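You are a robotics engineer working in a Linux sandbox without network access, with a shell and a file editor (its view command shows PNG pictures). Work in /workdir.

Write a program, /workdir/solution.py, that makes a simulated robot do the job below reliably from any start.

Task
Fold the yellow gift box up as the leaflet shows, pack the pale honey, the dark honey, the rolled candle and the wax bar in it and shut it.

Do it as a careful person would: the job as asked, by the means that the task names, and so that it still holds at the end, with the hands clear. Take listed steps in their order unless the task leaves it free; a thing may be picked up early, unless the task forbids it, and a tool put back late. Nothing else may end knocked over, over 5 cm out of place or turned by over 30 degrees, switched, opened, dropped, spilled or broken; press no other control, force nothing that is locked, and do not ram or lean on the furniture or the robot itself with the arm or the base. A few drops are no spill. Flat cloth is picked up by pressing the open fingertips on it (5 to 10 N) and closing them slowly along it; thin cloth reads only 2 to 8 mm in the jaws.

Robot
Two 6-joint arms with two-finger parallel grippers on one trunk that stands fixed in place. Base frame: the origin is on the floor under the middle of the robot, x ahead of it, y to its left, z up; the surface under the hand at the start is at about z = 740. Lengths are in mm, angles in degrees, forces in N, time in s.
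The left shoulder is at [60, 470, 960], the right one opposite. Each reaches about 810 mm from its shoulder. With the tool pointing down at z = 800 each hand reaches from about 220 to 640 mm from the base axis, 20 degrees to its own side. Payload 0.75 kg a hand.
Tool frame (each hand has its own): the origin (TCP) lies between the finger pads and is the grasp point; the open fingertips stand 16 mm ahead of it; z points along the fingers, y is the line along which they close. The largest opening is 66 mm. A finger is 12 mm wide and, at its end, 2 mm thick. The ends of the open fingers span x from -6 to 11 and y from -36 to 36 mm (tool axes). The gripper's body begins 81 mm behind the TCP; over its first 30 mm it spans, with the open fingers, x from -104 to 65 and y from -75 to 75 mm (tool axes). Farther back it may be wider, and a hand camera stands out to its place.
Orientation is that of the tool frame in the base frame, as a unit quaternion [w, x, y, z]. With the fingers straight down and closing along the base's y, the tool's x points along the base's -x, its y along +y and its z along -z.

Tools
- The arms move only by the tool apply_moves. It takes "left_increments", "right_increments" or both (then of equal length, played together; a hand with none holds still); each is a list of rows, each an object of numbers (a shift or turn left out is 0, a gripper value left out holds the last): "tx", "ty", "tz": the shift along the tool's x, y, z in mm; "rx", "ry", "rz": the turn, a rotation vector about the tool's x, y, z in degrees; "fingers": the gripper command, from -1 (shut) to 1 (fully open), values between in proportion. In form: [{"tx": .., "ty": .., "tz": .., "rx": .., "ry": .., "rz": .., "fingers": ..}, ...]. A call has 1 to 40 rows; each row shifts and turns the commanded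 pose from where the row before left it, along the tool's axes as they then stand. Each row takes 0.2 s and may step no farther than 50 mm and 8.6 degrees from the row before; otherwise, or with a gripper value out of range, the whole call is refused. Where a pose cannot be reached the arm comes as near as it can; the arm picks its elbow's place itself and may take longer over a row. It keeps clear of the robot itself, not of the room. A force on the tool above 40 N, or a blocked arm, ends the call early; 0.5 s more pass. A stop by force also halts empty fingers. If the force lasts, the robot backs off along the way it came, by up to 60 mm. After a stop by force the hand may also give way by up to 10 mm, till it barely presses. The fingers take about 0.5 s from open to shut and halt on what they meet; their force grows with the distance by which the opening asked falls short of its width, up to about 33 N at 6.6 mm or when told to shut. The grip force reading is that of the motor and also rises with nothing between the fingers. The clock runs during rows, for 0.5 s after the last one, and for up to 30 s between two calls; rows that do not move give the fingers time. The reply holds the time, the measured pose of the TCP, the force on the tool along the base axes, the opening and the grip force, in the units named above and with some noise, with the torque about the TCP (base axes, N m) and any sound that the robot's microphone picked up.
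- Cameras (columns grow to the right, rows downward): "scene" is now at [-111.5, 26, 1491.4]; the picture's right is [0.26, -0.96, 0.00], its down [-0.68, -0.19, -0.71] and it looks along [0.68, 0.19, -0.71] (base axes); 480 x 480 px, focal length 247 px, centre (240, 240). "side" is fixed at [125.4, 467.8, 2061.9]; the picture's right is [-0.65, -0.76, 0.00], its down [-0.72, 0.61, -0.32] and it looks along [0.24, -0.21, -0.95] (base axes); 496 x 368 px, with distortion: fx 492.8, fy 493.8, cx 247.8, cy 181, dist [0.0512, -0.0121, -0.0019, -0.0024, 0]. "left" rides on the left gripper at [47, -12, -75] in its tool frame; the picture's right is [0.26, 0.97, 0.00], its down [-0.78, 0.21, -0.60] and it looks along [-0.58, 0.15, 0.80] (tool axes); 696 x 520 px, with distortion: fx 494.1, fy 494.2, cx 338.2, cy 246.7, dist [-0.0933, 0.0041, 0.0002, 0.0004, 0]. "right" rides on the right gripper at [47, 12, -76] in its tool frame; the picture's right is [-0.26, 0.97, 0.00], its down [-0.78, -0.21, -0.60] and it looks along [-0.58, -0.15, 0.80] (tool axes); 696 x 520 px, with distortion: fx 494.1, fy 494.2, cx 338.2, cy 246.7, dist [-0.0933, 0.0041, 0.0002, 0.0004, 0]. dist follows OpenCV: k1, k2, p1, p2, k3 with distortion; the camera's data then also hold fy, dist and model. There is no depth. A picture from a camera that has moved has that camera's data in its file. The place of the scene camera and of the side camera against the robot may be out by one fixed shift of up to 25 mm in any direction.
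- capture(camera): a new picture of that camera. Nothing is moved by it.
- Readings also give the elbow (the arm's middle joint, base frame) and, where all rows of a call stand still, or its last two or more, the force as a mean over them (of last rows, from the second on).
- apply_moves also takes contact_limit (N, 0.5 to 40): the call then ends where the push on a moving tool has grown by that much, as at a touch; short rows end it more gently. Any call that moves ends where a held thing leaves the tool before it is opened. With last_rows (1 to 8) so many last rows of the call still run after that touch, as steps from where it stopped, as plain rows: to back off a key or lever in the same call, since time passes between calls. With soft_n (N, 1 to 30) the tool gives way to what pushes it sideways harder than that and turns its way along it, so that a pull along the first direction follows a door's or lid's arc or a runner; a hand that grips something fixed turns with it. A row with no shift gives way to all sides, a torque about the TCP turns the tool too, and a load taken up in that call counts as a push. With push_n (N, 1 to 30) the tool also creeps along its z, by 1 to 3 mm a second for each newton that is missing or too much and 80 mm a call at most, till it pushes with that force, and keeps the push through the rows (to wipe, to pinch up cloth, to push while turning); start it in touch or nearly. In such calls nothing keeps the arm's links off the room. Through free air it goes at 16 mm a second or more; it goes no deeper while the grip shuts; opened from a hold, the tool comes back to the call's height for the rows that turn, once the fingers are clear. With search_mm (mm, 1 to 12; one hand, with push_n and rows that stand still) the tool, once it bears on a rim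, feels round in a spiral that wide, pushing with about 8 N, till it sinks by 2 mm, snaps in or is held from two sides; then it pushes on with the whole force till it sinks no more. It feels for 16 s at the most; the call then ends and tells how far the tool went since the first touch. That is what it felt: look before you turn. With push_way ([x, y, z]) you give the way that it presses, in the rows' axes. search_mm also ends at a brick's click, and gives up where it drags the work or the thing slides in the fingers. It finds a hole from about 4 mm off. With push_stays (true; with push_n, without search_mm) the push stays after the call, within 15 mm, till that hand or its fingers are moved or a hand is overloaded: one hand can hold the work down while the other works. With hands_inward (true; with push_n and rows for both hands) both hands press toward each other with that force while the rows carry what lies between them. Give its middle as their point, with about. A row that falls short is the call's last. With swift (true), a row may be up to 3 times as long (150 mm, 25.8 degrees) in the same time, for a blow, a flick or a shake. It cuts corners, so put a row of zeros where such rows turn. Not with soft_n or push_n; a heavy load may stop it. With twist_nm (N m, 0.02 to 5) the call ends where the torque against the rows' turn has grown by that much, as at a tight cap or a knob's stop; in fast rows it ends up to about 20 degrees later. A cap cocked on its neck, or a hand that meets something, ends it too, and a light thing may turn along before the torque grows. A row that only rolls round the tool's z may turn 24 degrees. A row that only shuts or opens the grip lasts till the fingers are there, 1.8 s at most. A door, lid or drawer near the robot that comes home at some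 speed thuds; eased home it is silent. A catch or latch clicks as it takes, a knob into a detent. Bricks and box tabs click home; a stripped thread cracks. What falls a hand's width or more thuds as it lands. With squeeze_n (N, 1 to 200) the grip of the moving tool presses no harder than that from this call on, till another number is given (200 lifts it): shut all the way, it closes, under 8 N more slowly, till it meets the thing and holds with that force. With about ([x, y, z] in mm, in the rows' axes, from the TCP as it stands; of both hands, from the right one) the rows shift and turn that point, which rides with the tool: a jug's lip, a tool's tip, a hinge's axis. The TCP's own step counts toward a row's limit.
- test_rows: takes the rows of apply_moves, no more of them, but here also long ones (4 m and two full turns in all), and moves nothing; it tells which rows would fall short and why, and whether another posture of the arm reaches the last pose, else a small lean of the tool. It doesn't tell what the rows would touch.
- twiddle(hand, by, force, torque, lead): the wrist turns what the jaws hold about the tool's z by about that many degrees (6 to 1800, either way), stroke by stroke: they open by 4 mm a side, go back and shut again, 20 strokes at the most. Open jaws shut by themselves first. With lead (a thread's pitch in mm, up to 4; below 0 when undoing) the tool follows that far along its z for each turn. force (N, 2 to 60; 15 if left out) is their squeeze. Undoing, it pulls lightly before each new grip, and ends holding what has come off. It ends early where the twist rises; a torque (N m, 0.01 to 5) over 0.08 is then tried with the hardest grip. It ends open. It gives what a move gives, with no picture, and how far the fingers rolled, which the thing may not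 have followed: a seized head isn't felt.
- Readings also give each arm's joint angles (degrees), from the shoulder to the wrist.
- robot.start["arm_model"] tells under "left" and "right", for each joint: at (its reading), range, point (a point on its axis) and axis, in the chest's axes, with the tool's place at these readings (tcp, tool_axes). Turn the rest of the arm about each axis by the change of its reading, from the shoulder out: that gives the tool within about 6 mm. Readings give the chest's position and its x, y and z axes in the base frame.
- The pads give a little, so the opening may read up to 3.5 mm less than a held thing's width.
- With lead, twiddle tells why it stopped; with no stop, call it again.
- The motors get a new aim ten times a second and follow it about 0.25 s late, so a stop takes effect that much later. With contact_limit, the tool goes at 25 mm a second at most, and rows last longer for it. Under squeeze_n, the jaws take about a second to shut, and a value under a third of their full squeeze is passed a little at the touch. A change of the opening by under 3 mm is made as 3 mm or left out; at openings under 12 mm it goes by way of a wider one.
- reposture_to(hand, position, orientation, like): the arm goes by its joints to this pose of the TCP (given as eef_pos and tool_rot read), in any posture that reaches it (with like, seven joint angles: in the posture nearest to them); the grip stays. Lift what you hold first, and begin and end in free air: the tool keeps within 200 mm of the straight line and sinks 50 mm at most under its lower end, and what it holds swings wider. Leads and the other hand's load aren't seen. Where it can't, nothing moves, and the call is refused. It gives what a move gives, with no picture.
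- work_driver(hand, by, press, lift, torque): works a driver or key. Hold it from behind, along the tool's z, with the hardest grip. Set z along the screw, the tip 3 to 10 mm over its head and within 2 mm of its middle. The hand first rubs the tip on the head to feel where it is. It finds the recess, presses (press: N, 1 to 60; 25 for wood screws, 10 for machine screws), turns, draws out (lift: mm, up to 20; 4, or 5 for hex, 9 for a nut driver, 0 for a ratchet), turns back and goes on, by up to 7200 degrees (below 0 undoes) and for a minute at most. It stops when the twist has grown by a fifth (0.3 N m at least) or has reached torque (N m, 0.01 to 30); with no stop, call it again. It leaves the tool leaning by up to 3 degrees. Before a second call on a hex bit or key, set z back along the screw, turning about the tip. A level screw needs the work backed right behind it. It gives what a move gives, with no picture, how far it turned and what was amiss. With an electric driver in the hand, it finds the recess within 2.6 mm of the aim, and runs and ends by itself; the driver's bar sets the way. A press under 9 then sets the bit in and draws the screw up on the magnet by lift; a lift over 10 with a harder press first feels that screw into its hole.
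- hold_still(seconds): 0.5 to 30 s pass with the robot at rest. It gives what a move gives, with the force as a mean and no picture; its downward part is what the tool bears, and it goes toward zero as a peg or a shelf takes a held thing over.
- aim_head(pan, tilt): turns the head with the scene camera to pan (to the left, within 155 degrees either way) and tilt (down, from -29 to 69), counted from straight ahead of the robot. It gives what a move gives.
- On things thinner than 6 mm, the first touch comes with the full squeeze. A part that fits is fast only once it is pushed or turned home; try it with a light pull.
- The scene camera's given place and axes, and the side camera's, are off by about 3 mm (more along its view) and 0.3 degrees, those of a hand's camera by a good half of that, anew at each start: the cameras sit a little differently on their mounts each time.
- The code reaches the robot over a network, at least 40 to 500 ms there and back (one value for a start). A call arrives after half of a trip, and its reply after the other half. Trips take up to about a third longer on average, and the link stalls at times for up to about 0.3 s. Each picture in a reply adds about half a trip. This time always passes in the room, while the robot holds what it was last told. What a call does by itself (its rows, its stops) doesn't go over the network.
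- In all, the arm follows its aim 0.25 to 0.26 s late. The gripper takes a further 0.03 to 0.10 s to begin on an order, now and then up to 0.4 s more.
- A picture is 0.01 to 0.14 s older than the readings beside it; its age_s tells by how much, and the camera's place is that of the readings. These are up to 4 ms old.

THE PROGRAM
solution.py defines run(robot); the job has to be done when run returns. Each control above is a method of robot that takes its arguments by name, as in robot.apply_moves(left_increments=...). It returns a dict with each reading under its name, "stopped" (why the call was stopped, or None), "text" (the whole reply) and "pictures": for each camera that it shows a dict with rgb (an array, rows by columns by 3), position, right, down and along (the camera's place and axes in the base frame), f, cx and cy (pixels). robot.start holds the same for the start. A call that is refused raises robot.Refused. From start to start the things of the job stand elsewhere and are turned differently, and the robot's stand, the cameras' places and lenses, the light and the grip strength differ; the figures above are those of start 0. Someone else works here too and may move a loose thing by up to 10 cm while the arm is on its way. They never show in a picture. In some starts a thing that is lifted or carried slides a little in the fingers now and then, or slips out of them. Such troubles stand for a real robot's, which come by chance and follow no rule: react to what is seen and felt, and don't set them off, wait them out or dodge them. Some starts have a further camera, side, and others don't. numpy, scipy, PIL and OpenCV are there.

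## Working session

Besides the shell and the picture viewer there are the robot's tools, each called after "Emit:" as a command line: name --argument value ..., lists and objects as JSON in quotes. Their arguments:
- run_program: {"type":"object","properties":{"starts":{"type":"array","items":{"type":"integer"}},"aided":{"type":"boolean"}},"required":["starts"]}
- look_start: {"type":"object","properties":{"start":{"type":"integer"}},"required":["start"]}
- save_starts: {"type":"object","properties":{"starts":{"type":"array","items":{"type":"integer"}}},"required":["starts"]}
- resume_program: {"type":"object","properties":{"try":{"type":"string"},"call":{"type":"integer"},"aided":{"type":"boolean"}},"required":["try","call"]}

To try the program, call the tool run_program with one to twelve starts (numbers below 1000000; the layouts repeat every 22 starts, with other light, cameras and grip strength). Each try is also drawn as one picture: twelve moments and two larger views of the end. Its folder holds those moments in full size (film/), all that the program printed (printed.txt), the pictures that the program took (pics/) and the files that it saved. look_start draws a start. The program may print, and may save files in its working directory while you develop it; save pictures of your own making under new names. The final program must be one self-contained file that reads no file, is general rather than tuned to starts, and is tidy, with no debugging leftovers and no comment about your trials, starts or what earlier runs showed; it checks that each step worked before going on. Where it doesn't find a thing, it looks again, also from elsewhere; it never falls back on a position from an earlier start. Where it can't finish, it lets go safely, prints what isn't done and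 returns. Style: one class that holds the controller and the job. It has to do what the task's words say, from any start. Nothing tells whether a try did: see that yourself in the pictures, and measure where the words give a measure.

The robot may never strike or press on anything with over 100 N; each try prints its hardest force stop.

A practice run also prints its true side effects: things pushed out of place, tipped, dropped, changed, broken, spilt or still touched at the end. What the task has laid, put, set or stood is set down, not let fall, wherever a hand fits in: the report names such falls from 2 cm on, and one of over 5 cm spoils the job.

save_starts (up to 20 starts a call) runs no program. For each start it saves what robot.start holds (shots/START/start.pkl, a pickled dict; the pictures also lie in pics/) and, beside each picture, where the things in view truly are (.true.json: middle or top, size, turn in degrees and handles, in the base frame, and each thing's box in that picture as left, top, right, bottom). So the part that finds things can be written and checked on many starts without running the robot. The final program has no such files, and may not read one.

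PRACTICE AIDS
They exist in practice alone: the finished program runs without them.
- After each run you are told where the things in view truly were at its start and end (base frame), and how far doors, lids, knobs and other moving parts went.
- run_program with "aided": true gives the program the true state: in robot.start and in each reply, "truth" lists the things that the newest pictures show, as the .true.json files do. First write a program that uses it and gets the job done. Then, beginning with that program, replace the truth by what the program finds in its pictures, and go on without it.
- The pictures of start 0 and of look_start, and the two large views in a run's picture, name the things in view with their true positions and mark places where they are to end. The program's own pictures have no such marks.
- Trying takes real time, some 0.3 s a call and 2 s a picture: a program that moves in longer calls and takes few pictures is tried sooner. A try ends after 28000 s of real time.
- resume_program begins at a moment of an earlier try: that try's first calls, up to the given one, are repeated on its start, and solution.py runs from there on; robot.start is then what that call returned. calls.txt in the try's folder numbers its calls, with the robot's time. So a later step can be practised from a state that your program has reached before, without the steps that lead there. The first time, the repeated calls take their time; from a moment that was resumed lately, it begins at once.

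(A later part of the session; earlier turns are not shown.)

```bash
cd /workdir && for s in 20 72 52; do echo == $s; ./lg 117 $s 250 400 "xxx" | grep -B4 -A22 "FAIL.*test" | grep -v "travel \[[-0-9 ]* [23][0-9][0-9]\]\|reposture\|PLACE" | cut -c1-128 | head -$((s==20?48:20)); done; ./lg 117 72 44 62 | grep "pry\|press" | cut -c1-110
```

```text
== 20
269 stroke [-8 87 21] e [-3.8 0.2 -2.3] F [6 2 -5] w 15.7 box[-6 -4 1]-0/0 
270 stroke [-8 90 26] e [-2.8 0.4 -3.2] F [7 1 -5] w 40.5 box[-6 -4 1]-0/0 
271 stroke [-8 75 50] e [-0.8 0.1 -1.5] F [1 -2 -5] w 40.5 box[-6 -4 1]-0/0 
272 seat_tabs [-8 109 51] e [-1.6 -2.3 -0.7] F [-4 -4 5] w 40.9 box[-8 4 2]-1/0 
FAIL lock_side (1,) test
273 grip [-8 109 51] e [-2.3 -2. -1.8] F [-5 -4 4] w 65.9 box[-8 4 1]-1/0 
274 let_go [-21 126 79] e [0. -1.5 -0.8] F [-1 -2 -6] w 65.9 box[-8 4 1]-1/0 
LOOK 2 [401. 433. 1.4] d [7.3 3.1 0.4] low=78/90 lwt=47/70 liw=66/107
283 travel [-59 0 41] e [-1.5 -2.2 -0.3] F [0 0 4] w 39.8 box[-7 -3 1]-1/0 row=40
284 approach [-58 0 21] e [-1.1 -1. -0.1] F [1 0 4] w 39.8 box[-7 -3 1]-1/0 
285 settle [-58 0 21] e [-0.5 0.2 -1.5] F [5 -1 -5] w 39.8 box[-7 -3 1]-1/0 
286 settle [-58 0 21] e [1. 0.1 0.4] F [5 -1 -6] w 39.8 box[-7 -3 1]-1/0 
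287 take_front_wall [-58 0 21] e [1.2 0.4 0.1] F [-3 0 3] w 2.0 box[-7 -3 2]-1/0 
288 grip [-58 0 21] e [1.2 0.4 0.1] F [-1 0 2] w 2.0 box[-7 -4 2]-1/0 
289 carry [-13 16 21] e [2.3 1.1 0.4] F [-4 0 4] w 2.0 box[38 8 2]-6/0 
290 grip [-58 0 21] e [2.5 1.8 -0.3] F [-6 -1 2] w 29.9 box[-5 -3 1]-0/0 
291 carry [-60 0 61] e [2.2 -0.5 -1.5] F [0 1 -5] w 29.9 box[-5 -3 1]-0/0 
LOOK 1 [448. 446.9 -3.5] d [8.8 4.9 0.6] lwt=51/70 liw=68/107
--
328 stroke [-8 -87 21] e [-0.9 0.6 -1.4] F [6 -2 0] w 16.2 box[-10 -4 1]-1/0 
329 stroke [-8 -90 26] e [-2.1 -0.4 -1.7] F [6 -2 -6] w 39.6 box[-12 -18 1]0/0 riw=72 row=88 rwt=76
330 stroke [-8 -75 50] e [-1.4 -0.6 -1.2] F [2 0 -5] w 43.0 box[-9 -2 1]-1/0 rwt=66 riw=61 row=83
331 seat_tabs [-8 -109 51] e [-0.3 2. -0.1] F [-5 5 5] w 41.0 box[-12 -19 2]2/0 rwt=56 row=74 rfe=88 rbe=88
FAIL lock_side (-1,) test
332 grip [-8 -109 51] e [0.1 1. -0.6] F [-5 4 3] w 66.1 box[-12 -19 1]2/0 riw=57 row=60 rbe=86
333 let_go [-19 -127 81] e [-0.8 1.6 -1.8] F [-1 1 -5] w 65.9 box[-14 -17 1]1/0 riw=53 row=52
LOOK 1 [446. 461.6 -2.9] d [8.4 5.6 0.4] liw=89/96 row=52/52 rwt=49/57 riw=64/53
340 travel [-23 -135 78] e [-0.8 -2.4 -1.3] F [1 -2 3] w 65.9 box[-8 -6 1]-0/0 
341 approach [-8 -109 51] e [-0.1 0.5 -1.8] F [1 -1 3] w 66.1 box[-7 -6 1]-0/0 rwt=62 riw=55
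342 settle [-8 -109 51] e [1.1 0.1 -0.5] F [0 0 -5] w 66.1 box[-7 -6 1]-0/0 
343 settle [-8 -109 51] e [1.8 -2.4 0.1] F [6 -4 -5] w 66.1 box[-7 -6 1]-0/0 rwt=60
344 grip [-8 -109 51] e [2.1 -2.6 1.9] F [5 -5 -4] w 43.9 box[-6 -6 2]-0/0 rwt=55 riw=65 row=49
345 straddle [-8 -75 50] e [8.4 -6.7 16.6] F [-1 -6 14] w 41.6 box[2 26 1]-1/0 riw=62 rwt=57 row=53 rfe=105 rbe=105
346 STOP row 3 (left hand): the force on the tool passed its limit at 48 N (the readings are from [2 -81 67] e [0. 0. 0.] F [0 1
FAIL lock_side (-1,) row 3 (left hand): the force on the tool passed its limit at 48 N (the readings
347 grip [2 -81 67] e [-0.2 -1.5 0.3] F [-2 -1 -1] w 65.7 box[6 36 1]-2/0 rfe=92 rbe=91
348 let_go [-11 -84 105] e [-3.5 -0.6 -2.5] F [7 -2 -5] w 65.7 box[5 36 1]-3/0 riw=54 rfe=90 rbe=85
== 72
284 stroke [-8 87 21] e [0.7 -0.5 -2.1] F [-7 -3 3] w 17.6 box[-6 -9 2]-2/0 liw=91 lwt=79
285 stroke [-8 90 26] e [1.7 -1.7 0.9] F [6 2 -4] w 39.7 box[-5 2 1]-3/0 liw=67 low=87
286 stroke [-8 75 50] e [2.5 -1.1 1.1] F [0 -1 -5] w 40.3 box[-3 -15 3]-2/1 lwt=67 liw=61 low=84
287 seat_tabs [-8 109 51] e [1.2 -2.1 -0.2] F [-4 -5 4] w 41.6 box[-5 0 1]-3/0 lwt=61 liw=54 low=71 lfe=88 lbe=87
FAIL lock_side (1,) test
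288 grip [-8 109 51] e [0.8 -0.8 -1.4] F [-5 -4 3] w 65.6 box[-5 0 1]-3/0 liw=50 low=60
289 let_go [-19 127 80] e [2. -1. 0.1] F [0 -1 -4] w 65.6 box[-5 -1 1]-3/0 liw=47 lwt=58 low=52
LOOK 1 [450.2 449.6 -0.9] d [3. 9.6 1. ] low=52/52 lwt=47/58 liw=59/47
294 travel [-23 134 78] e [0.2 -1.2 -2.7] F [1 1 2] w 65.6 box[-3 -10 1]-1/0 
295 approach [-8 109 51] e [-0.4 -1.8 -2.6] F [1 2 2] w 65.6 box[-2 -10 1]-1/0 lwt=64 liw=50
296 settle [-8 109 51] e [0.7 -0.9 -0.1] F [-1 -1 -5] w 65.6 box[-2 -10 1]-1/0 lwt=61
297 grip [-8 109 51] e [0.8 -0.1 1. ] F [-1 0 -5] w 41.6 box[-2 -11 1]-1/0 lwt=64 liw=54 lbe=91
298 straddle [-8 75 50] e [8.8 5.3 15. ] F [0 6 13] w 41.3 box[6 -42 1]-0/0 low=54 lfe=93 lbe=97
299 STOP row 3 (left hand): the force on the tool passed its limit at 51 N (the readings are from [6 78 67] e [0. 0. 0.] F [0 0 
FAIL lock_side (1,) row 3 (left hand): the force on the tool passed its limit at 51 N (the readings
300 grip [6 78 67] e [-1.6 1.2 0.1] F [-1 0 1] w 65.9 box[11 -52 1]1/0 lfe=89 lbe=95
301 let_go [-9 80 104] e [-3.5 0.8 -3.3] F [7 1 -3] w 65.9 box[11 -52 1]1/0 liw=47 lwt=58 low=52
LOOK 1 [463.8 407.6 1.1] d [3.6 9.7 1. ] lbe=87/95 low=52/52 lwt=43/58 liw=63/47
== 52
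275 stroke [-8 87 21] e [0.4 -1.4 -1.7] F [-4 -1 4] w 18.2 box[-2 0 2]-0/0 liw=89 lwt=80
276 stroke [-8 90 26] e [1.5 -1.7 1.3] F [6 2 -4] w 40.0 box[-3 12 1]-2/0 liw=65 low=88
277 stroke [-8 75 50] e [1.2 -0.8 0.5] F [0 -1 -6] w 40.3 box[-2 2 12]-1/6 liw=63 lwt=76
278 seat_tabs [-8 109 51] e [1.6 -1.7 0.4] F [-6 -5 4] w 40.8 box[-4 15 1]-3/0 lwt=62 liw=53 low=72 lfe=87 lbe=87
FAIL lock_side (1,) test
279 grip [-8 109 51] e [1.4 -1.1 -0.4] F [-6 -4 3] w 65.8 box[-4 15 1]-3/0 liw=50 low=62 lbe=85
280 let_go [-18 127 81] e [0.1 -1.9 0.4] F [-1 -2 -5] w 65.8 box[-7 13 1]-1/0 liw=46 lwt=56 low=52 lbe=82
LOOK 1 [426.6 329.5 -15.9] d [2. -1.7 -0. ] low=52/52 lwt=44/56 liw=59/46
285 travel [-23 134 78] e [-0.4 -0.3 -2.2] F [0 1 2] w 65.8 box[-2 1 1]0/0 
286 approach [-8 109 51] e [-1.3 -1.6 -3. ] F [2 1 3] w 65.8 box[-1 0 1]-0/0 lwt=64 liw=51 low=54 bw=84
287 settle [-8 109 51] e [0.4 -0.4 0.7] F [-2 -1 -5] w 65.8 box[-1 0 1]-0/0 lwt=61
288 grip [-8 109 51] e [1.2 -0. 2.7] F [-2 -2 -4] w 42.1 box[-1 0 2]-0/0 liw=54 low=52 lbe=86
289 straddle [-8 75 50] e [7.3 4.5 12.3] F [2 7 10] w 43.2 box[6 -10 1]-0/0 lwt=58 liw=56 low=74 lbe=135 bw=92
290 STOP row 4 (left hand): the force on the tool passed its limit at 54 N (the readings are from [6 79 64] e [0. 0. 0.] F [1 -1
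FAIL lock_side (1,) row 4 (left hand): the force on the tool passed its limit at 54 N (the readings
291 grip [6 79 64] e [-0.3 -1.1 -0.1] F [0 0 1] w 66.0 box[13 -11 1]-0/0 low=69 lbe=86 bw=86
292 let_go [-7 79 101] e [-3.2 0.1 -3.7] F [6 1 -3] w 66.0 box[12 -12 1]1/0 liw=46 lwt=57 low=52 lbe=83
LOOK 1 [436.5 314.1 -15.3] d [1.6 -0.9 0.1] low=52/52 lwt=42/57 liw=61/46
44 pry_ear [85 114 2] e [0.4 0.7 0.3] F [-7 1 8] w 65.9 box[-5 -8 2]-1/0 
45 press [85 114 2] e [1.3 0.8 -0.1] F [3 2 22] w 65.9 box[-5 -8 2]-1/0 
46 pry_ear [85 112 1] e [1.4 0.2 0.5] F [2 3 21] w 59.5 box[-5 -8 2]-1/0 
47 pry_ear [85 100 24] e [-2.9 -1.8 -3.4] F [-2 2 9] w 46.1 box[-7 -14 2]0/0 lbe=15
48 pry_ear [85 100 25] e [-0.3 0.3 -0.4] F [7 -4 -5] w 45.4 box[-6 -10 4]-1/1 
49 pry_ear [85 110 31] e [0.8 -0.8 1.3] F [7 -2 -5] w 65.6 box[-6 -16 2]-1/0 
50 pry_ear [85 114 60] e [0.2 0.6 1.1] F [-2 0 -5] w 65.6 box[-6 -16 2]-1/0 
59 pry_ear [85 114 2] e [2. -0.1 0.4] F [-4 -1 6] w 65.6 box[-5 -8 2]-1/0 
60 press [85 114 2] e [2.1 0.1 0.2] F [5 1 18] w 65.6 box[-5 -8 2]-1/0 
61 pry_ear [85 111 1] e [1.8 -0.5 0.3] F [4 2 21] w 57.0 box[-5 -8 2]-1/0 
62 pry_ear [85 99 24] e [0.4 -1.7 -1.1] F [1 9 21] w 49.9 box[-6 -10 2]-0/0 lbe=72
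```

```bash
cd /workdir && wc -l src/*.py && cat src/6_job.py
```

```text
   298 src/1_geometry.py
   227 src/2_grips.py
   258 src/3_vision.py
   206 src/4_room.py
   360 src/5_motion.py
   516 src/6_job.py
    70 src/dev.py
    14 src/truth.py
  1949 total
    # ------------------------------------------------------------ moving the box

    def merits(self, stage, places):
        """How much leeway and room (up to 30) a stage has with the box at each of these places."""
        if len(places) > 200:
            return np.concatenate([self.merits(stage, half) for half in np.array_split(places, 2)])
        table = self.room.table
        merits = np.minimum(-(places[:, :2] @ table[:, :2].T + table[:, 2]).max(1) - 35, 30)
        for hand, group in stage.groups:
            poses = on_table(places[merits > -10])[:, None]
            spare = np.max([leeway(getattr(self, hand), poses @ path, bend)[0] for path in group for bend in (1, -1)], 0)
            merits[merits > -10] = np.minimum(merits[merits > -10], 2 * spare)
        room = clearance(self.room, apply(on_table(places[merits > -10]), stage.room)).min(1)
        merits[merits > -10] = np.minimum(merits[merits > -10], room * 30 / stage.enough)
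        return merits

    def better_place(self, name, grips):
        """A clearly better place for a stage, to which one of the grips can take the box; else its present place."""
        needs = STAGES[name]
        transport = stage([[[grip] for grip in grips]], [box_corners(self.expected)], enough=8)

        def best(places, count):
            merits = self.merits(needs, places) - .02 * norm((places - self.place) * (1, 1, 3))
            order = np.argsort(-merits)[:200]
            ways = np.linspace(self.place, places[order], 5)[1:].reshape(-1, 3)
            merits = merits[order] + np.minimum(self.merits(transport, ways).reshape(4, -1).min(0) - 8, 0)
            return places[order[np.argsort(-merits)[:count]]], merits.max()

        coarse, _ = best(lattice(range(260, 560, 20), range(160, 640, 20), range(-70, 71, 10)), 5)
        fine, merit = best((coarse[:, None] + lattice(range(-15, 16, 5), range(-15, 16, 5), range(-6, 7, 2))).reshape(-1, 3), 1)
        return fine[0] if merit > 1.25 * self.merits(needs, self.place[None])[0] else self.place

    def way_to(self, place):
        return invert(self.box) @ on_table(np.linspace(self.place, place, 7))

    def steer(self):
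        """Slides the flat blank, under two fingertips, to where its back wall can be raised."""
        for _ in range(4):
            self.look()
            grips = [steering_grip(), steering_grip() @ FLIP]
            place = self.better_place("back wall", grips)
            if (place == self.place).all():
                return
            paths = [self.way_to(place) @ grip for grip in grips]
            path = paths[self.choose(*paths)[0]]
            self.approach([shift(z=6) @ path[0], *path], 57)
            self.go(path[0], step=2)
            self.press(18)
            self.go(path[1:], step=8, angle=2, push=-18 * Z)
            self.go([shift(z=6) @ path[-1], shift(z=40) @ path[-1]], step=10)
            self.state.update(zip(STATE, place))

    def off_front_wall(self, grip, length):
        """The way straight back from a grip on the front wall, and round the tuck flap if that is folded."""
        if self.state["tuck"] < 20:
            return [grip @ shift(z=-length)]
        return [grip @ shift(z=-48), shift(-30) @ grip @ shift(z=-75)]

    def take_front_wall(self, path):
        """Shuts the fingers on the front wall, which may lean out, and draws it upright to the path's beginning."""
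        leaning = shift(.5 * min(self.state["front"] - 86, 0)) @ path[0]
        self.approach([leaning, *path], 40, self.off_front_wall(leaning, 20)[::-1])
        self.go([blend(leaning, path[0], part) for part in (.3, .6, 1, 1)], (40, 10, 0), squeeze_n=200)
        self.pinch()
        self.state["front"] = 85

    def carry(self, name):
        """Takes the box by its front wall to a good place for a stage."""
        for _ in range(3):
            grips = [carrying_grip(), carrying_grip() @ FLIP]
            place = self.better_place(name, grips)
            if (place == self.place).all():
                return
            paths = [self.way_to(place) @ grip for grip in grips]
            path = paths[self.choose(*paths)[0]]
            self.take_front_wall(path)
            self.go([*shift(z=1) @ path, path[-1]], step=12, angle=3)
            self.state.update(zip(STATE, place))
            self.grip(30)
            self.go(self.off_front_wall(path[0], 40))
            self.look()

    # ------------------------------------------------------------ folding

    def require(self, crease, least):
        self.look()
        if self.state[crease] < least:
            raise RuntimeError(f"the crease {crease} stands at {self.state[crease]:.0f} degrees only")

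    def pry_ear(self, end):
        """One fingertip pins the flat wall; the other bites the edge of its left ear and bends it up from the table."""
        span = 8.5 + 52.7 * cos(self.state[EAR[end], 1])
        self.approach([prying_pose(end, 8, -2, 66)] + [prying_pose(end, 2, lean, 61) for lean in range(0, 47, 5)], 66)
        self.changes = {(EAR[end], 1): 26}
        self.go(prying_pose(end, CARD, -2, 66), step=2)
        self.press(23)
        force = 23 + np.clip(20 - self.load, 0, 6)
        self.go([prying_pose(end, 2.5, -2, width) for width in np.interp(range(1, 7), (0, 3), (66, span))], 46,
                push=(0, -2, -force), squeeze_n=6.5)
        self.go([prying_pose(end, 2.5, lean, span - lean ** 2 / 400) for lean in np.r_[0, np.linspace(2, 47, 13)]],
                push=(0, -3, -force - 4))
        self.go([prying_pose(end, 3, 46, span - 5)] * 2)
        self.go([prying_pose(end, *key) for key in ((4, 45, 60), (7, 42, 66), (10, 36, 66), (14, 30, 66))], (56, 66, 66),
                angle=7, late=True, squeeze_n=200)
        self.go([prying_pose(end, 30, 15, 66), prying_pose(end, 60, 0, 66)])
        self.require((EAR[end], 1), 19)

    def swing_wall(self, end):
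        """Swings a wall far past upright by its left ear, so that it stays upright; the back wall also moves the box on."""
        wall, ear = WALL[end], (EAR[end], 1)
        if self.state[wall] < 20 and self.state[ear] < 19:
            self.pry_ear(end)
        rising = wall_path(end, self.state[wall] * (self.state[wall] > 6), 120)
        self.changes = {wall: 89, ear: 4}
        place = self.better_place("front wall", rising[-1:]) if end > 0 else self.place
        way = self.way_to(place)
        path = [*rising, *(shift(z=3) @ way[1:-1] @ rising[-1] if (place != self.place).any() else []),
                *way[-1] @ wall_path(end, 120, 168)]
        self.approach([shift(z=-1) @ path[0], *path], 56, [shift(0, 22, -1) @ path[0], shift(0, 11, -1) @ path[0]])
        self.go([path[0]] * 5, (56, 0), squeeze_n=200)
        self.pinch()
        self.go(path, step=15, angle=3)
        self.state.update(zip(STATE, place))
        self.wait(4)
        self.go([shift(z=-1) @ wall_pose(end, 120, -10), wall_pose(end, 92, 0)], angle=3)
        self.grip(30)
        self.go(wall_pose(end, 92, 0) @ shift(z=-60))
        self.require(wall, 74)

    def raise_wall(self, end):
        for _ in range(3):
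            if self.state[WALL[end]] < 81.5:
                self.swing_wall(end)

    def sweep_ear(self, end, side, keys, offset):
        """Pushes an ear in through rows of `ear_pose` and lets it come back.

        The pinning finger must not slide, so each piece of the path begins where the hand has really got to.
        """
        release = np.array([(*keys[-1, :3], width) for width in np.linspace(66, 8, 9)])
        self.go(shift(*offset) @ [shift(z=4), SAME] @ ear_pose(end, side, *keys[0]), step=3)
        self.press(13)
        extra = 0
        for piece, force in [(keys[first:first + 5], 13) for first in range(0, len(keys) - 1, 4)] + [(release, 9)]:
            if piece is release:
                self.wait(3)
            poses = np.array([ear_pose(end, side, *key) for key in piece[1:]])
            self.go(shift(*offset) @ poses, piece[:, 3], angle=3, push=-(force + extra) * Z, squeeze_n=20)
            offset, extra = (self.reached() - poses[-1])[:3, 3], np.clip(extra + .4 * (force - self.load), -8, 8)
            self.arm.q = posture_for(self.arm, self.box @ shift(*offset) @ poses[-1], self.arm.q)
        self.go(shift(z=5) @ self.aimed())

    def fold_ear(self, end, side):
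        """The back wall gives way more, so its ears get a second push from nearer by."""
        ear = EAR[end], side
        if self.state[ear] > 65:
            return
        keys = ear_stages(end, 8)
        path = [ear_pose(end, side, *key) for key in keys]
        self.approach([shift(z=6) @ path[0], *path], 66, [path[0] @ shift(z=-40)])
        self.changes = {WALL[end]: 78, ear: 86}
        self.sweep_ear(end, side, keys, np.zeros(3))
        if end > 0:
            self.sweep_ear(end, side, between([(10, 25, 86, 8), (10, 25, 87, 36), (8, 25, 76, 66)], 4), (6, -12 * side, 0))
        self.require(ear, 65)

    def rock(self, side):
        """Rolls the box over a side wall, which stays behind on the table, so that this wall stands up half way."""
        if self.state["outer", side] > 33:
            return
        grip = rocking_grip(side, 88)
        path = [rocked(side, roll) @ rocking_grip(side, 90) for roll in np.linspace(0, 92, 13)]
        self.take_front_wall([grip, *path])
        self.changes = {("outer", side): 44}
        self.go(path, angle=4)
        self.wait(2)
        self.go(path[::-1], angle=6)
        self.go([grip] * 3, 30)
        self.go(grip @ shift(z=-60))
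        self.require(("outer", side), 33)

    def seat_back(self):
        """Sets the back wall upright by its left ear, which brings the back ears down on the base."""
        grip = back_ear_grip(1, self.state["back"], self.state["back ear", 1])
        path = [grip, back_ear_grip(1, 92, 90), shift(z=-1) @ back_ear_grip(1, 93, 90)]
        self.approach(path, 34)
        self.pinch()
        self.changes = {"back": 84, ("outer", 1): 37}
        self.go(path[1:], step=5, angle=3)
        self.go(back_ear_grip(1, 89, 88))
        self.grip(30)
        self.go(self.aimed() @ shift(z=-60))
        self.require("back", 78)

    def stroke(self, side, *keys):
        """Moves through key rows of `side_pose`, and comes to rest at each."""
        for start, stop in zip(keys, keys[1:]):
            rows = np.linspace(start, stop, max(7, abs(stop[3] - start[3]) // 5))
            self.go([side_pose(side, *row) for row in rows[1:]], abs(rows[:, 3]), angle=6, late=True)
            if (self.reached() - self.aimed())[2, 3] > 9:
                raise RuntimeError("the inner wall is caught on the ears")

    def curl(self, side, angles):
        """Raises a side wall by its inner half; the fingers walk over that, holding it down in turn, until they straddle it."""
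        path = side_path(side, *angles)
        rest = [side_pose(side, 60, 60, lean) for lean in range(-60, 25, 10)] + [side_pose(side, 90, 20, 0)]
        self.approach(path + rest, 32, [path[0] @ shift(z=-25)])
        self.pinch()
        short = difference(self.reached(), path[0])[0][2]
        self.go(side_path(side, *angles, 46.5 + short)[1:], angle=4)
        self.go([side_pose(side, *key) for key in ((53, 90, -59, 3), (52, 87, -57, 6), (51, 83, -53, 14), (49, 79, -48, 20),
                                                   (48, 74, -43, 24))], (0, 0, 0, 14, 20, 24))
        self.stroke(side, (48, 74, -43, 24), (47, 69, -20, 26), (46, 68, 15, 26), (45, 68, 15, 0), (44, 68, -28, 0),
                    (41, 68, -28, -64), (40, 67, 12, -64), (36, 65, 10, -45), (30, 54, 4, -43), (28, 44, 0, -39))
        self.state.update(zip(STATE, apply(self.box, -28 * side * Y)[:2]))

    def straddle(self, side):
        """Takes a curled side wall, which has sprung open, between the fingers and turns it upright."""
        path = straddling_path(side, self.state["outer", side])
        self.approach([*path, side_pose(side, 90, 20, -25)], 66, [path[0] @ shift(z=-40)])
        self.grip(42)
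        self.go(path, angle=3)

    def seat_tabs(self, side):
        """Pinches the inner wall to the outer one and draws it down by leaning the hand inward."""
        self.stroke(side, (56, 44, 0, -39), (68, 33, 0, -27), (66, 18, 0, -29), (74, 18, 2, -22), (80, 20, 6, -15),
                    (85, 21, 6, -9), (88, 21, 0, -4), (90, 20, 0, 0))
        for lean in 11, 16, 21, 25, 29, 33:
            self.go(side_pose(side, 90 - .3 * lean, 18, -lean), angle=2)
            if self.clicked:
                break
        self.stroke(side, (90 - .3 * lean, 18, -lean, 0), (70, 24, 0, -40), (70, 90, 0, -40) if self.clicked else (54, 50, 5, -42))
        if not self.clicked:
            self.go(straddling_path(side, 52)[::-1])
            raise RuntimeError("the tabs of the side wall didn't click")

    def lock_side(self, side):
        """Raises a side wall, rolls its inner half over the ears and pushes it home until its tabs click."""
        creases = [(name, side) for name in ("outer", "top", "inner")]
        if creases[0] in self.locked:
            return
        angles = [self.state[crease] for crease in creases]
        self.changes = dict(zip(creases, (50, 45, 65)))
        if angles[1] + angles[2] < 75:
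            self.curl(side, angles)
        else:
            self.straddle(side)
        self.clicked = False
        self.seat_tabs(side)
        self.locked.update(creases + [(ear, side) for ear in EAR.values()])
        self.state.update(dict.fromkeys(self.locked, UPRIGHT))
        self.changes = {}
        self.look()

    def square_side(self, side):
        """Presses the top of a locked side wall flat."""
        pose = side_pose(side, 86.5, 66, 0)
        self.approach([shift(z=10) @ pose], 0)
        self.go(pose, step=2)
        self.bear_down(19)
        self.go([shift(z=6) @ pose, shift(z=34) @ pose])

    # ------------------------------------------------------------ packing

    def gaps(self, name, points):
        """How far each set of points of the base frame keeps from everything but the named thing and the board."""
        others = {other: place for other, place in self.room.goods.items() if other != name}
        room = SimpleNamespace(leaflet=self.room.leaflet, board=None, goods=others)
        return np.minimum(clearance(room, points), gap_to_tray(apply(invert(self.box), points))).min(-1)

    def grip_merits(self, arm, name, poses):
        """How much leeway and room (up to 25) an arm has when it takes a thing in each of these poses of the base frame."""
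        spare = leeway(arm, np.stack([poses, shift(z=80) @ poses, poses @ HOVER], -3), 1)[0]
        return np.minimum(np.minimum(spare, 2 * self.gaps(name, apply(poses, HAND_CORNERS))), 25) + .02 * spare

    def best_grip(self, arm, name, packing=False):
        """The merit of an arm's best grip on a thing, and that grip; a makeshift grip has a merit under 4."""
        place = self.room.goods[name]
        grips = grips_on(name, place[4], packing)
        merits = self.grip_merits(arm, name, resting(name, place) @ grips)
        if merits.max() < 4 and not packing:
            grips = makeshift_grips(name, place[4])
            merits = self.grip_merits(arm, name, resting(name, place) @ grips)
            merits = np.minimum(merits, 2 + merits / 13)
        return merits.max(), grips[merits.argmax()]

    def take(self, name, packing=False):
        """Looks where a thing is now, grips it, and gives the hand's pose on it."""
        goods = self.room.goods
        for again in range(4):
            before = goods[name]
            self.look_at_goods(list(goods), [name], before)
            merit, grip = self.best_grip(self.arm, name, packing)
            if merit < 2 or packing and goods[name][4]:
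                raise RuntimeError(f"the {self.arm.name} hand can't get at the {name}")
            pose = invert(self.box) @ resting(name, goods[name]) @ grip
            self.travel(self.choose([pose @ HOVER, pose], bends=[1])[1], 66)
            if (again and norm((goods[name] - before)[:2]) < 4) or still_there(self.snapshot(), name, goods[name]):
                break
        else:
            raise RuntimeError(f"the {name} doesn't stay in its place")
        self.go([pose @ shift(z=-10), pose])
        self.settle()
        self.grip(0, squeeze=15)
        if self.width < GOODS[name].width - 7:
            raise RuntimeError(f"the fingers missed the {name}")
        self.arm.took = name, self.box @ pose
        return grip

    def convey(self, goal):
        """Carries a thing to a pose, low over the table but well clear of all that stands on its way."""
        arm = self.arm
        name = arm.took[0]
        way = np.array([tip_at(arm, q) for q in np.linspace(arm.q, self.choose([goal], bends=[1])[1], 25)])
        heights = np.arange(28, 90, 4) + TABLE_Z + GOODS[name].grip[2]
        for pose in way:
            points = np.vstack([apply(pose, HAND_CORNERS[8:]), pose[:3, 3] + drum(24, [-GOODS[name].grip[2]])])
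            gaps = self.gaps(name, points + np.multiply.outer(heights - pose[2, 3], Z)[:, None])
            pose[2, 3] = heights[np.argmax(np.minimum(gaps, 32) - .1 * heights)]
        self.go([*invert(self.box) @ way, goal], step=30, angle=7)

    def note_release(self):
        """The thing that the hand has held is now under it."""
        self.room.goods[self.arm.took[0]][:2] = (self.box @ self.reached())[:2, 3]
        self.arm.took = None

    def set_down(self, pose):
        self.go(shift(z=6) @ pose)
        self.settle()
        self.go(pose, step=3)
        if self.width < 15:
            raise RuntimeError("a thing has slipped out of the fingers")
        self.grip(self.width + 8)
        self.note_release()
        self.go(shift(z=75) @ pose)

    def put(self, pose):
        """Stands what the hand holds outside the box; the pose is the hand's, in the base frame."""
        self.convey(shift(z=20) @ invert(self.box) @ pose)
        self.set_down(invert(self.box) @ pose)

    def present(self, name):
        """Sets a thing on a free spot of the table, upright if it can, and turned so that the left hand can take it."""
        self.park()
        with self.using(max((self.right, self.left), key=lambda arm: min(self.best_grip(arm, name)[0], 15))):
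            grip = self.take(name)
            lying = abs(grip[2, 2]) < .5
            spots, table = lattice(range(280, 560, 20), range(-140, 240, 20), [TABLE_Z]), self.room.table
            spots = spots[(clearance(self.room, spots) > 42) & (norm(spots[:, :2] - self.place[:2]) > 230)]
            if not len(spots):
                raise RuntimeError("there is no free spot between the hands")
            places = np.array([(x, y, yaw, 0, lying) for x, y, _ in spots for yaw in range(0, 360, 20)])
            poses = np.array([resting(name, place) for place in places])
            inside = -(places[:, :2] @ table[:, :2].T + table[:, 2]).max(1)
            merits = [self.grip_merits(self.arm, name, poses @ grip), (inside - 30) / 3,
                      self.grip_merits(self.left, name, poses[:, None] @ grips_on(name, lying, True)).max(1)]
            best = np.min(merits, 0).argmax()
            self.put(poses[best] @ grip)
            self.room.goods[name] = places[best]
            self.park()

    def pack(self, name):
        if name not in self.room.goods:
            return
        path = packing_path(name)
        self.choose(path, bends=[1])
        for _ in range(3):
            if self.room.goods[name][4] or self.best_grip(self.left, name, packing=True)[0] < 8:
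                self.present(name)
        self.take(name, packing=True)
        self.convey(path[0])
        self.go(path[1:-1])
        self.set_down(path[-1])
        self.look()
        if name in self.room.goods:
            raise RuntimeError(f"the {name} has missed the box")

    # ------------------------------------------------------------ the lid

    def hold_box(self):
        """The right hand bears on the right wall, so that the box doesn't tip while the lid's wings are folded."""
        if self.holding is not None:
            return
        with self.using(self.right):
            pose = holding_pose(HOLDING[self.choose(*([holding_pose(heading)] for heading in HOLDING))[0]])
            self.holding = self.box @ holding_path(pose)
            self.approach([shift(z=8) @ pose], 0, holding_path(pose))
            self.go(pose, step=2)
            self.bear_down(14)
            if self.reached()[2, 3] < pose[2, 3] - 8:
                raise RuntimeError("the right hand has missed the box's corner")
        self.look()

    def free_box(self):
        if self.holding is None:
            return
        with self.using(self.right):
            path, self.holding = invert(self.box) @ self.holding, None
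            self.go([self.reached(), shift(z=10) @ self.reached(), *shift(z=5) @ path[::-1]])
            self.park()

    def fold_wing(self, side):
        """Folds a wing nearly flat on the lid; the hand's body bends the tuck flap back a little."""
        wing = "wing", side
        if self.state[wing] > 86:
            return
        self.hold_box()
        path = [wing_pose(side, angle, self.state["lid"]) for angle in np.linspace(self.state[wing], 164, 33)]
        self.approach(path, 30)
        self.pinch()
        self.changes = {wing: 95}
        self.go(path[1:])
        self.state["tuck"] = -15
        self.wait(3)
        self.go([path[-1]] * 4, (0, 30))
        self.go(path[-1] @ shift(z=-45), step=8)
        self.require(wing, 86)

    def fold_tuck(self):
        if self.state["tuck"] > 45:
            return
        lid, angles = self.state["lid"], np.linspace(self.state["tuck"], 105, 21)
        paths = sum((either_way([tuck_pose(angle, slant, lid) for angle in angles]) for slant in (0, 25, -25)), [])
        path = np.array(paths[self.choose(*paths)[0]])
        self.approach(path, 50)
        self.pinch()
        self.changes = {"tuck": 56}
        self.go(path)
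        self.wait(3)
        self.go(path[angles > 56][::-1])
        self.grip(20)
        self.go(self.aimed() @ shift(z=-40))
        self.require("tuck", 45)

    def shut_lid(self):
        """The lid stays down only with its tuck flap behind the front wall; otherwise it springs back half way."""
        if self.state["lid"] > 75:
            return
        poses, widths = closing_path(self.state["lid"], self.state["tuck"], 7)
        path = either_way(poses)[self.choose(*either_way(poses))[0]]
        self.approach(path, widths[0])
        self.changes = {"lid": 86, "tuck": 92}
        for first in range(0, len(path) - 1, 7):
            self.go(path[first + 1:first + 8], widths[first:first + 8], late=True)
        self.state.update(zip(STATE, apply(self.box, 12 * X)[:2]))
        self.require("lid", 75)

    def press_lid(self):
        self.approach([hand_pose((-45, 0, 90))], 0)
        self.changes = {"lid": 90}
        self.go(hand_pose((-45, 0, 65)), step=3)
        self.go(hand_pose((-45, 0, 90)))
        self.require("lid", 87)

    # ------------------------------------------------------------ the whole job

    def let_go(self):
        """Puts back what a hand carries, frees both hands from the box and lifts them clear."""
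        for arm in self.left, self.right:
            with self.using(arm):
                if arm.took and self.width > 15:
                    self.put(arm.took[1])
                elif arm.took:
                    self.note_release()
                elif arm is self.right and self.holding is not None:
                    self.free_box()
                elif self.reached()[2, 3] < self.headroom:
                    self.grip(66 if len(self.room.goods) == len(GOODS) else max(30, self.width))
                    self.go(shift(z=10) @ self.reached() @ shift(z=-30))
                self.park()

    def insist(self, stage_name, step, *arguments):
        """Does a step; after trouble it lets go, looks at the box again, sets it right and tries anew."""
        for attempt in range(ATTEMPTS):
            try:
                if attempt and step != self.survey:
                    self.let_go()
                    self.look()
                    if stage_name and self.state["lid"] < 15:
                        self.carry(stage_name)
                return step(*arguments)
            except TROUBLE:
                if attempt == ATTEMPTS - 1:
                    raise

    def plan(self):
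        """The parts of the job: what each is about, the stage for which the box is first carried to a place, and the steps."""
        return [
            ("finding the things", None, [(self.survey,)]),
            ("the front and back walls", None, [(self.steer,), (self.raise_wall, 1), (self.raise_wall, -1)]),
            ("the ears", "ears", [(self.fold_ear, end, side) for end in (-1, 1) for side in (-1, 1)]),
            ("the outer side walls", "rocking", [(self.rock, -1), (self.rock, 1)]),
            ("the inner side walls", "sides", [(self.seat_back,), (self.lock_side, 1), (self.lock_side, -1),
                                               (self.square_side, -1), (self.square_side, 1), (self.look,)]),
            ("packing", "packing", [(self.pack, name) for name in GOODS]),
            ("the lid's wings", "wings", [(self.fold_wing, -1), (self.fold_wing, 1), (self.free_box,), (self.look,)]),
            ("shutting the lid", "lid", [(self.fold_tuck,), (self.shut_lid,), (self.press_lid,)])]

    def run(self):
        plan = self.plan()
        try:
            while plan:
                _, stage_name, steps = plan[0]
                if stage_name:
                    self.insist(None, self.carry, stage_name)
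                for step in steps:
                    self.insist(stage_name, *step)
                del plan[0]
        except TROUBLE as trouble:
            print(f"Stopped, because {trouble}. Not done: {', '.join(part for part, _, _ in plan)}.")
            with suppress(*TROUBLE):
                self.let_go()


def run(robot):
    GiftBoxJob(robot).run()
```

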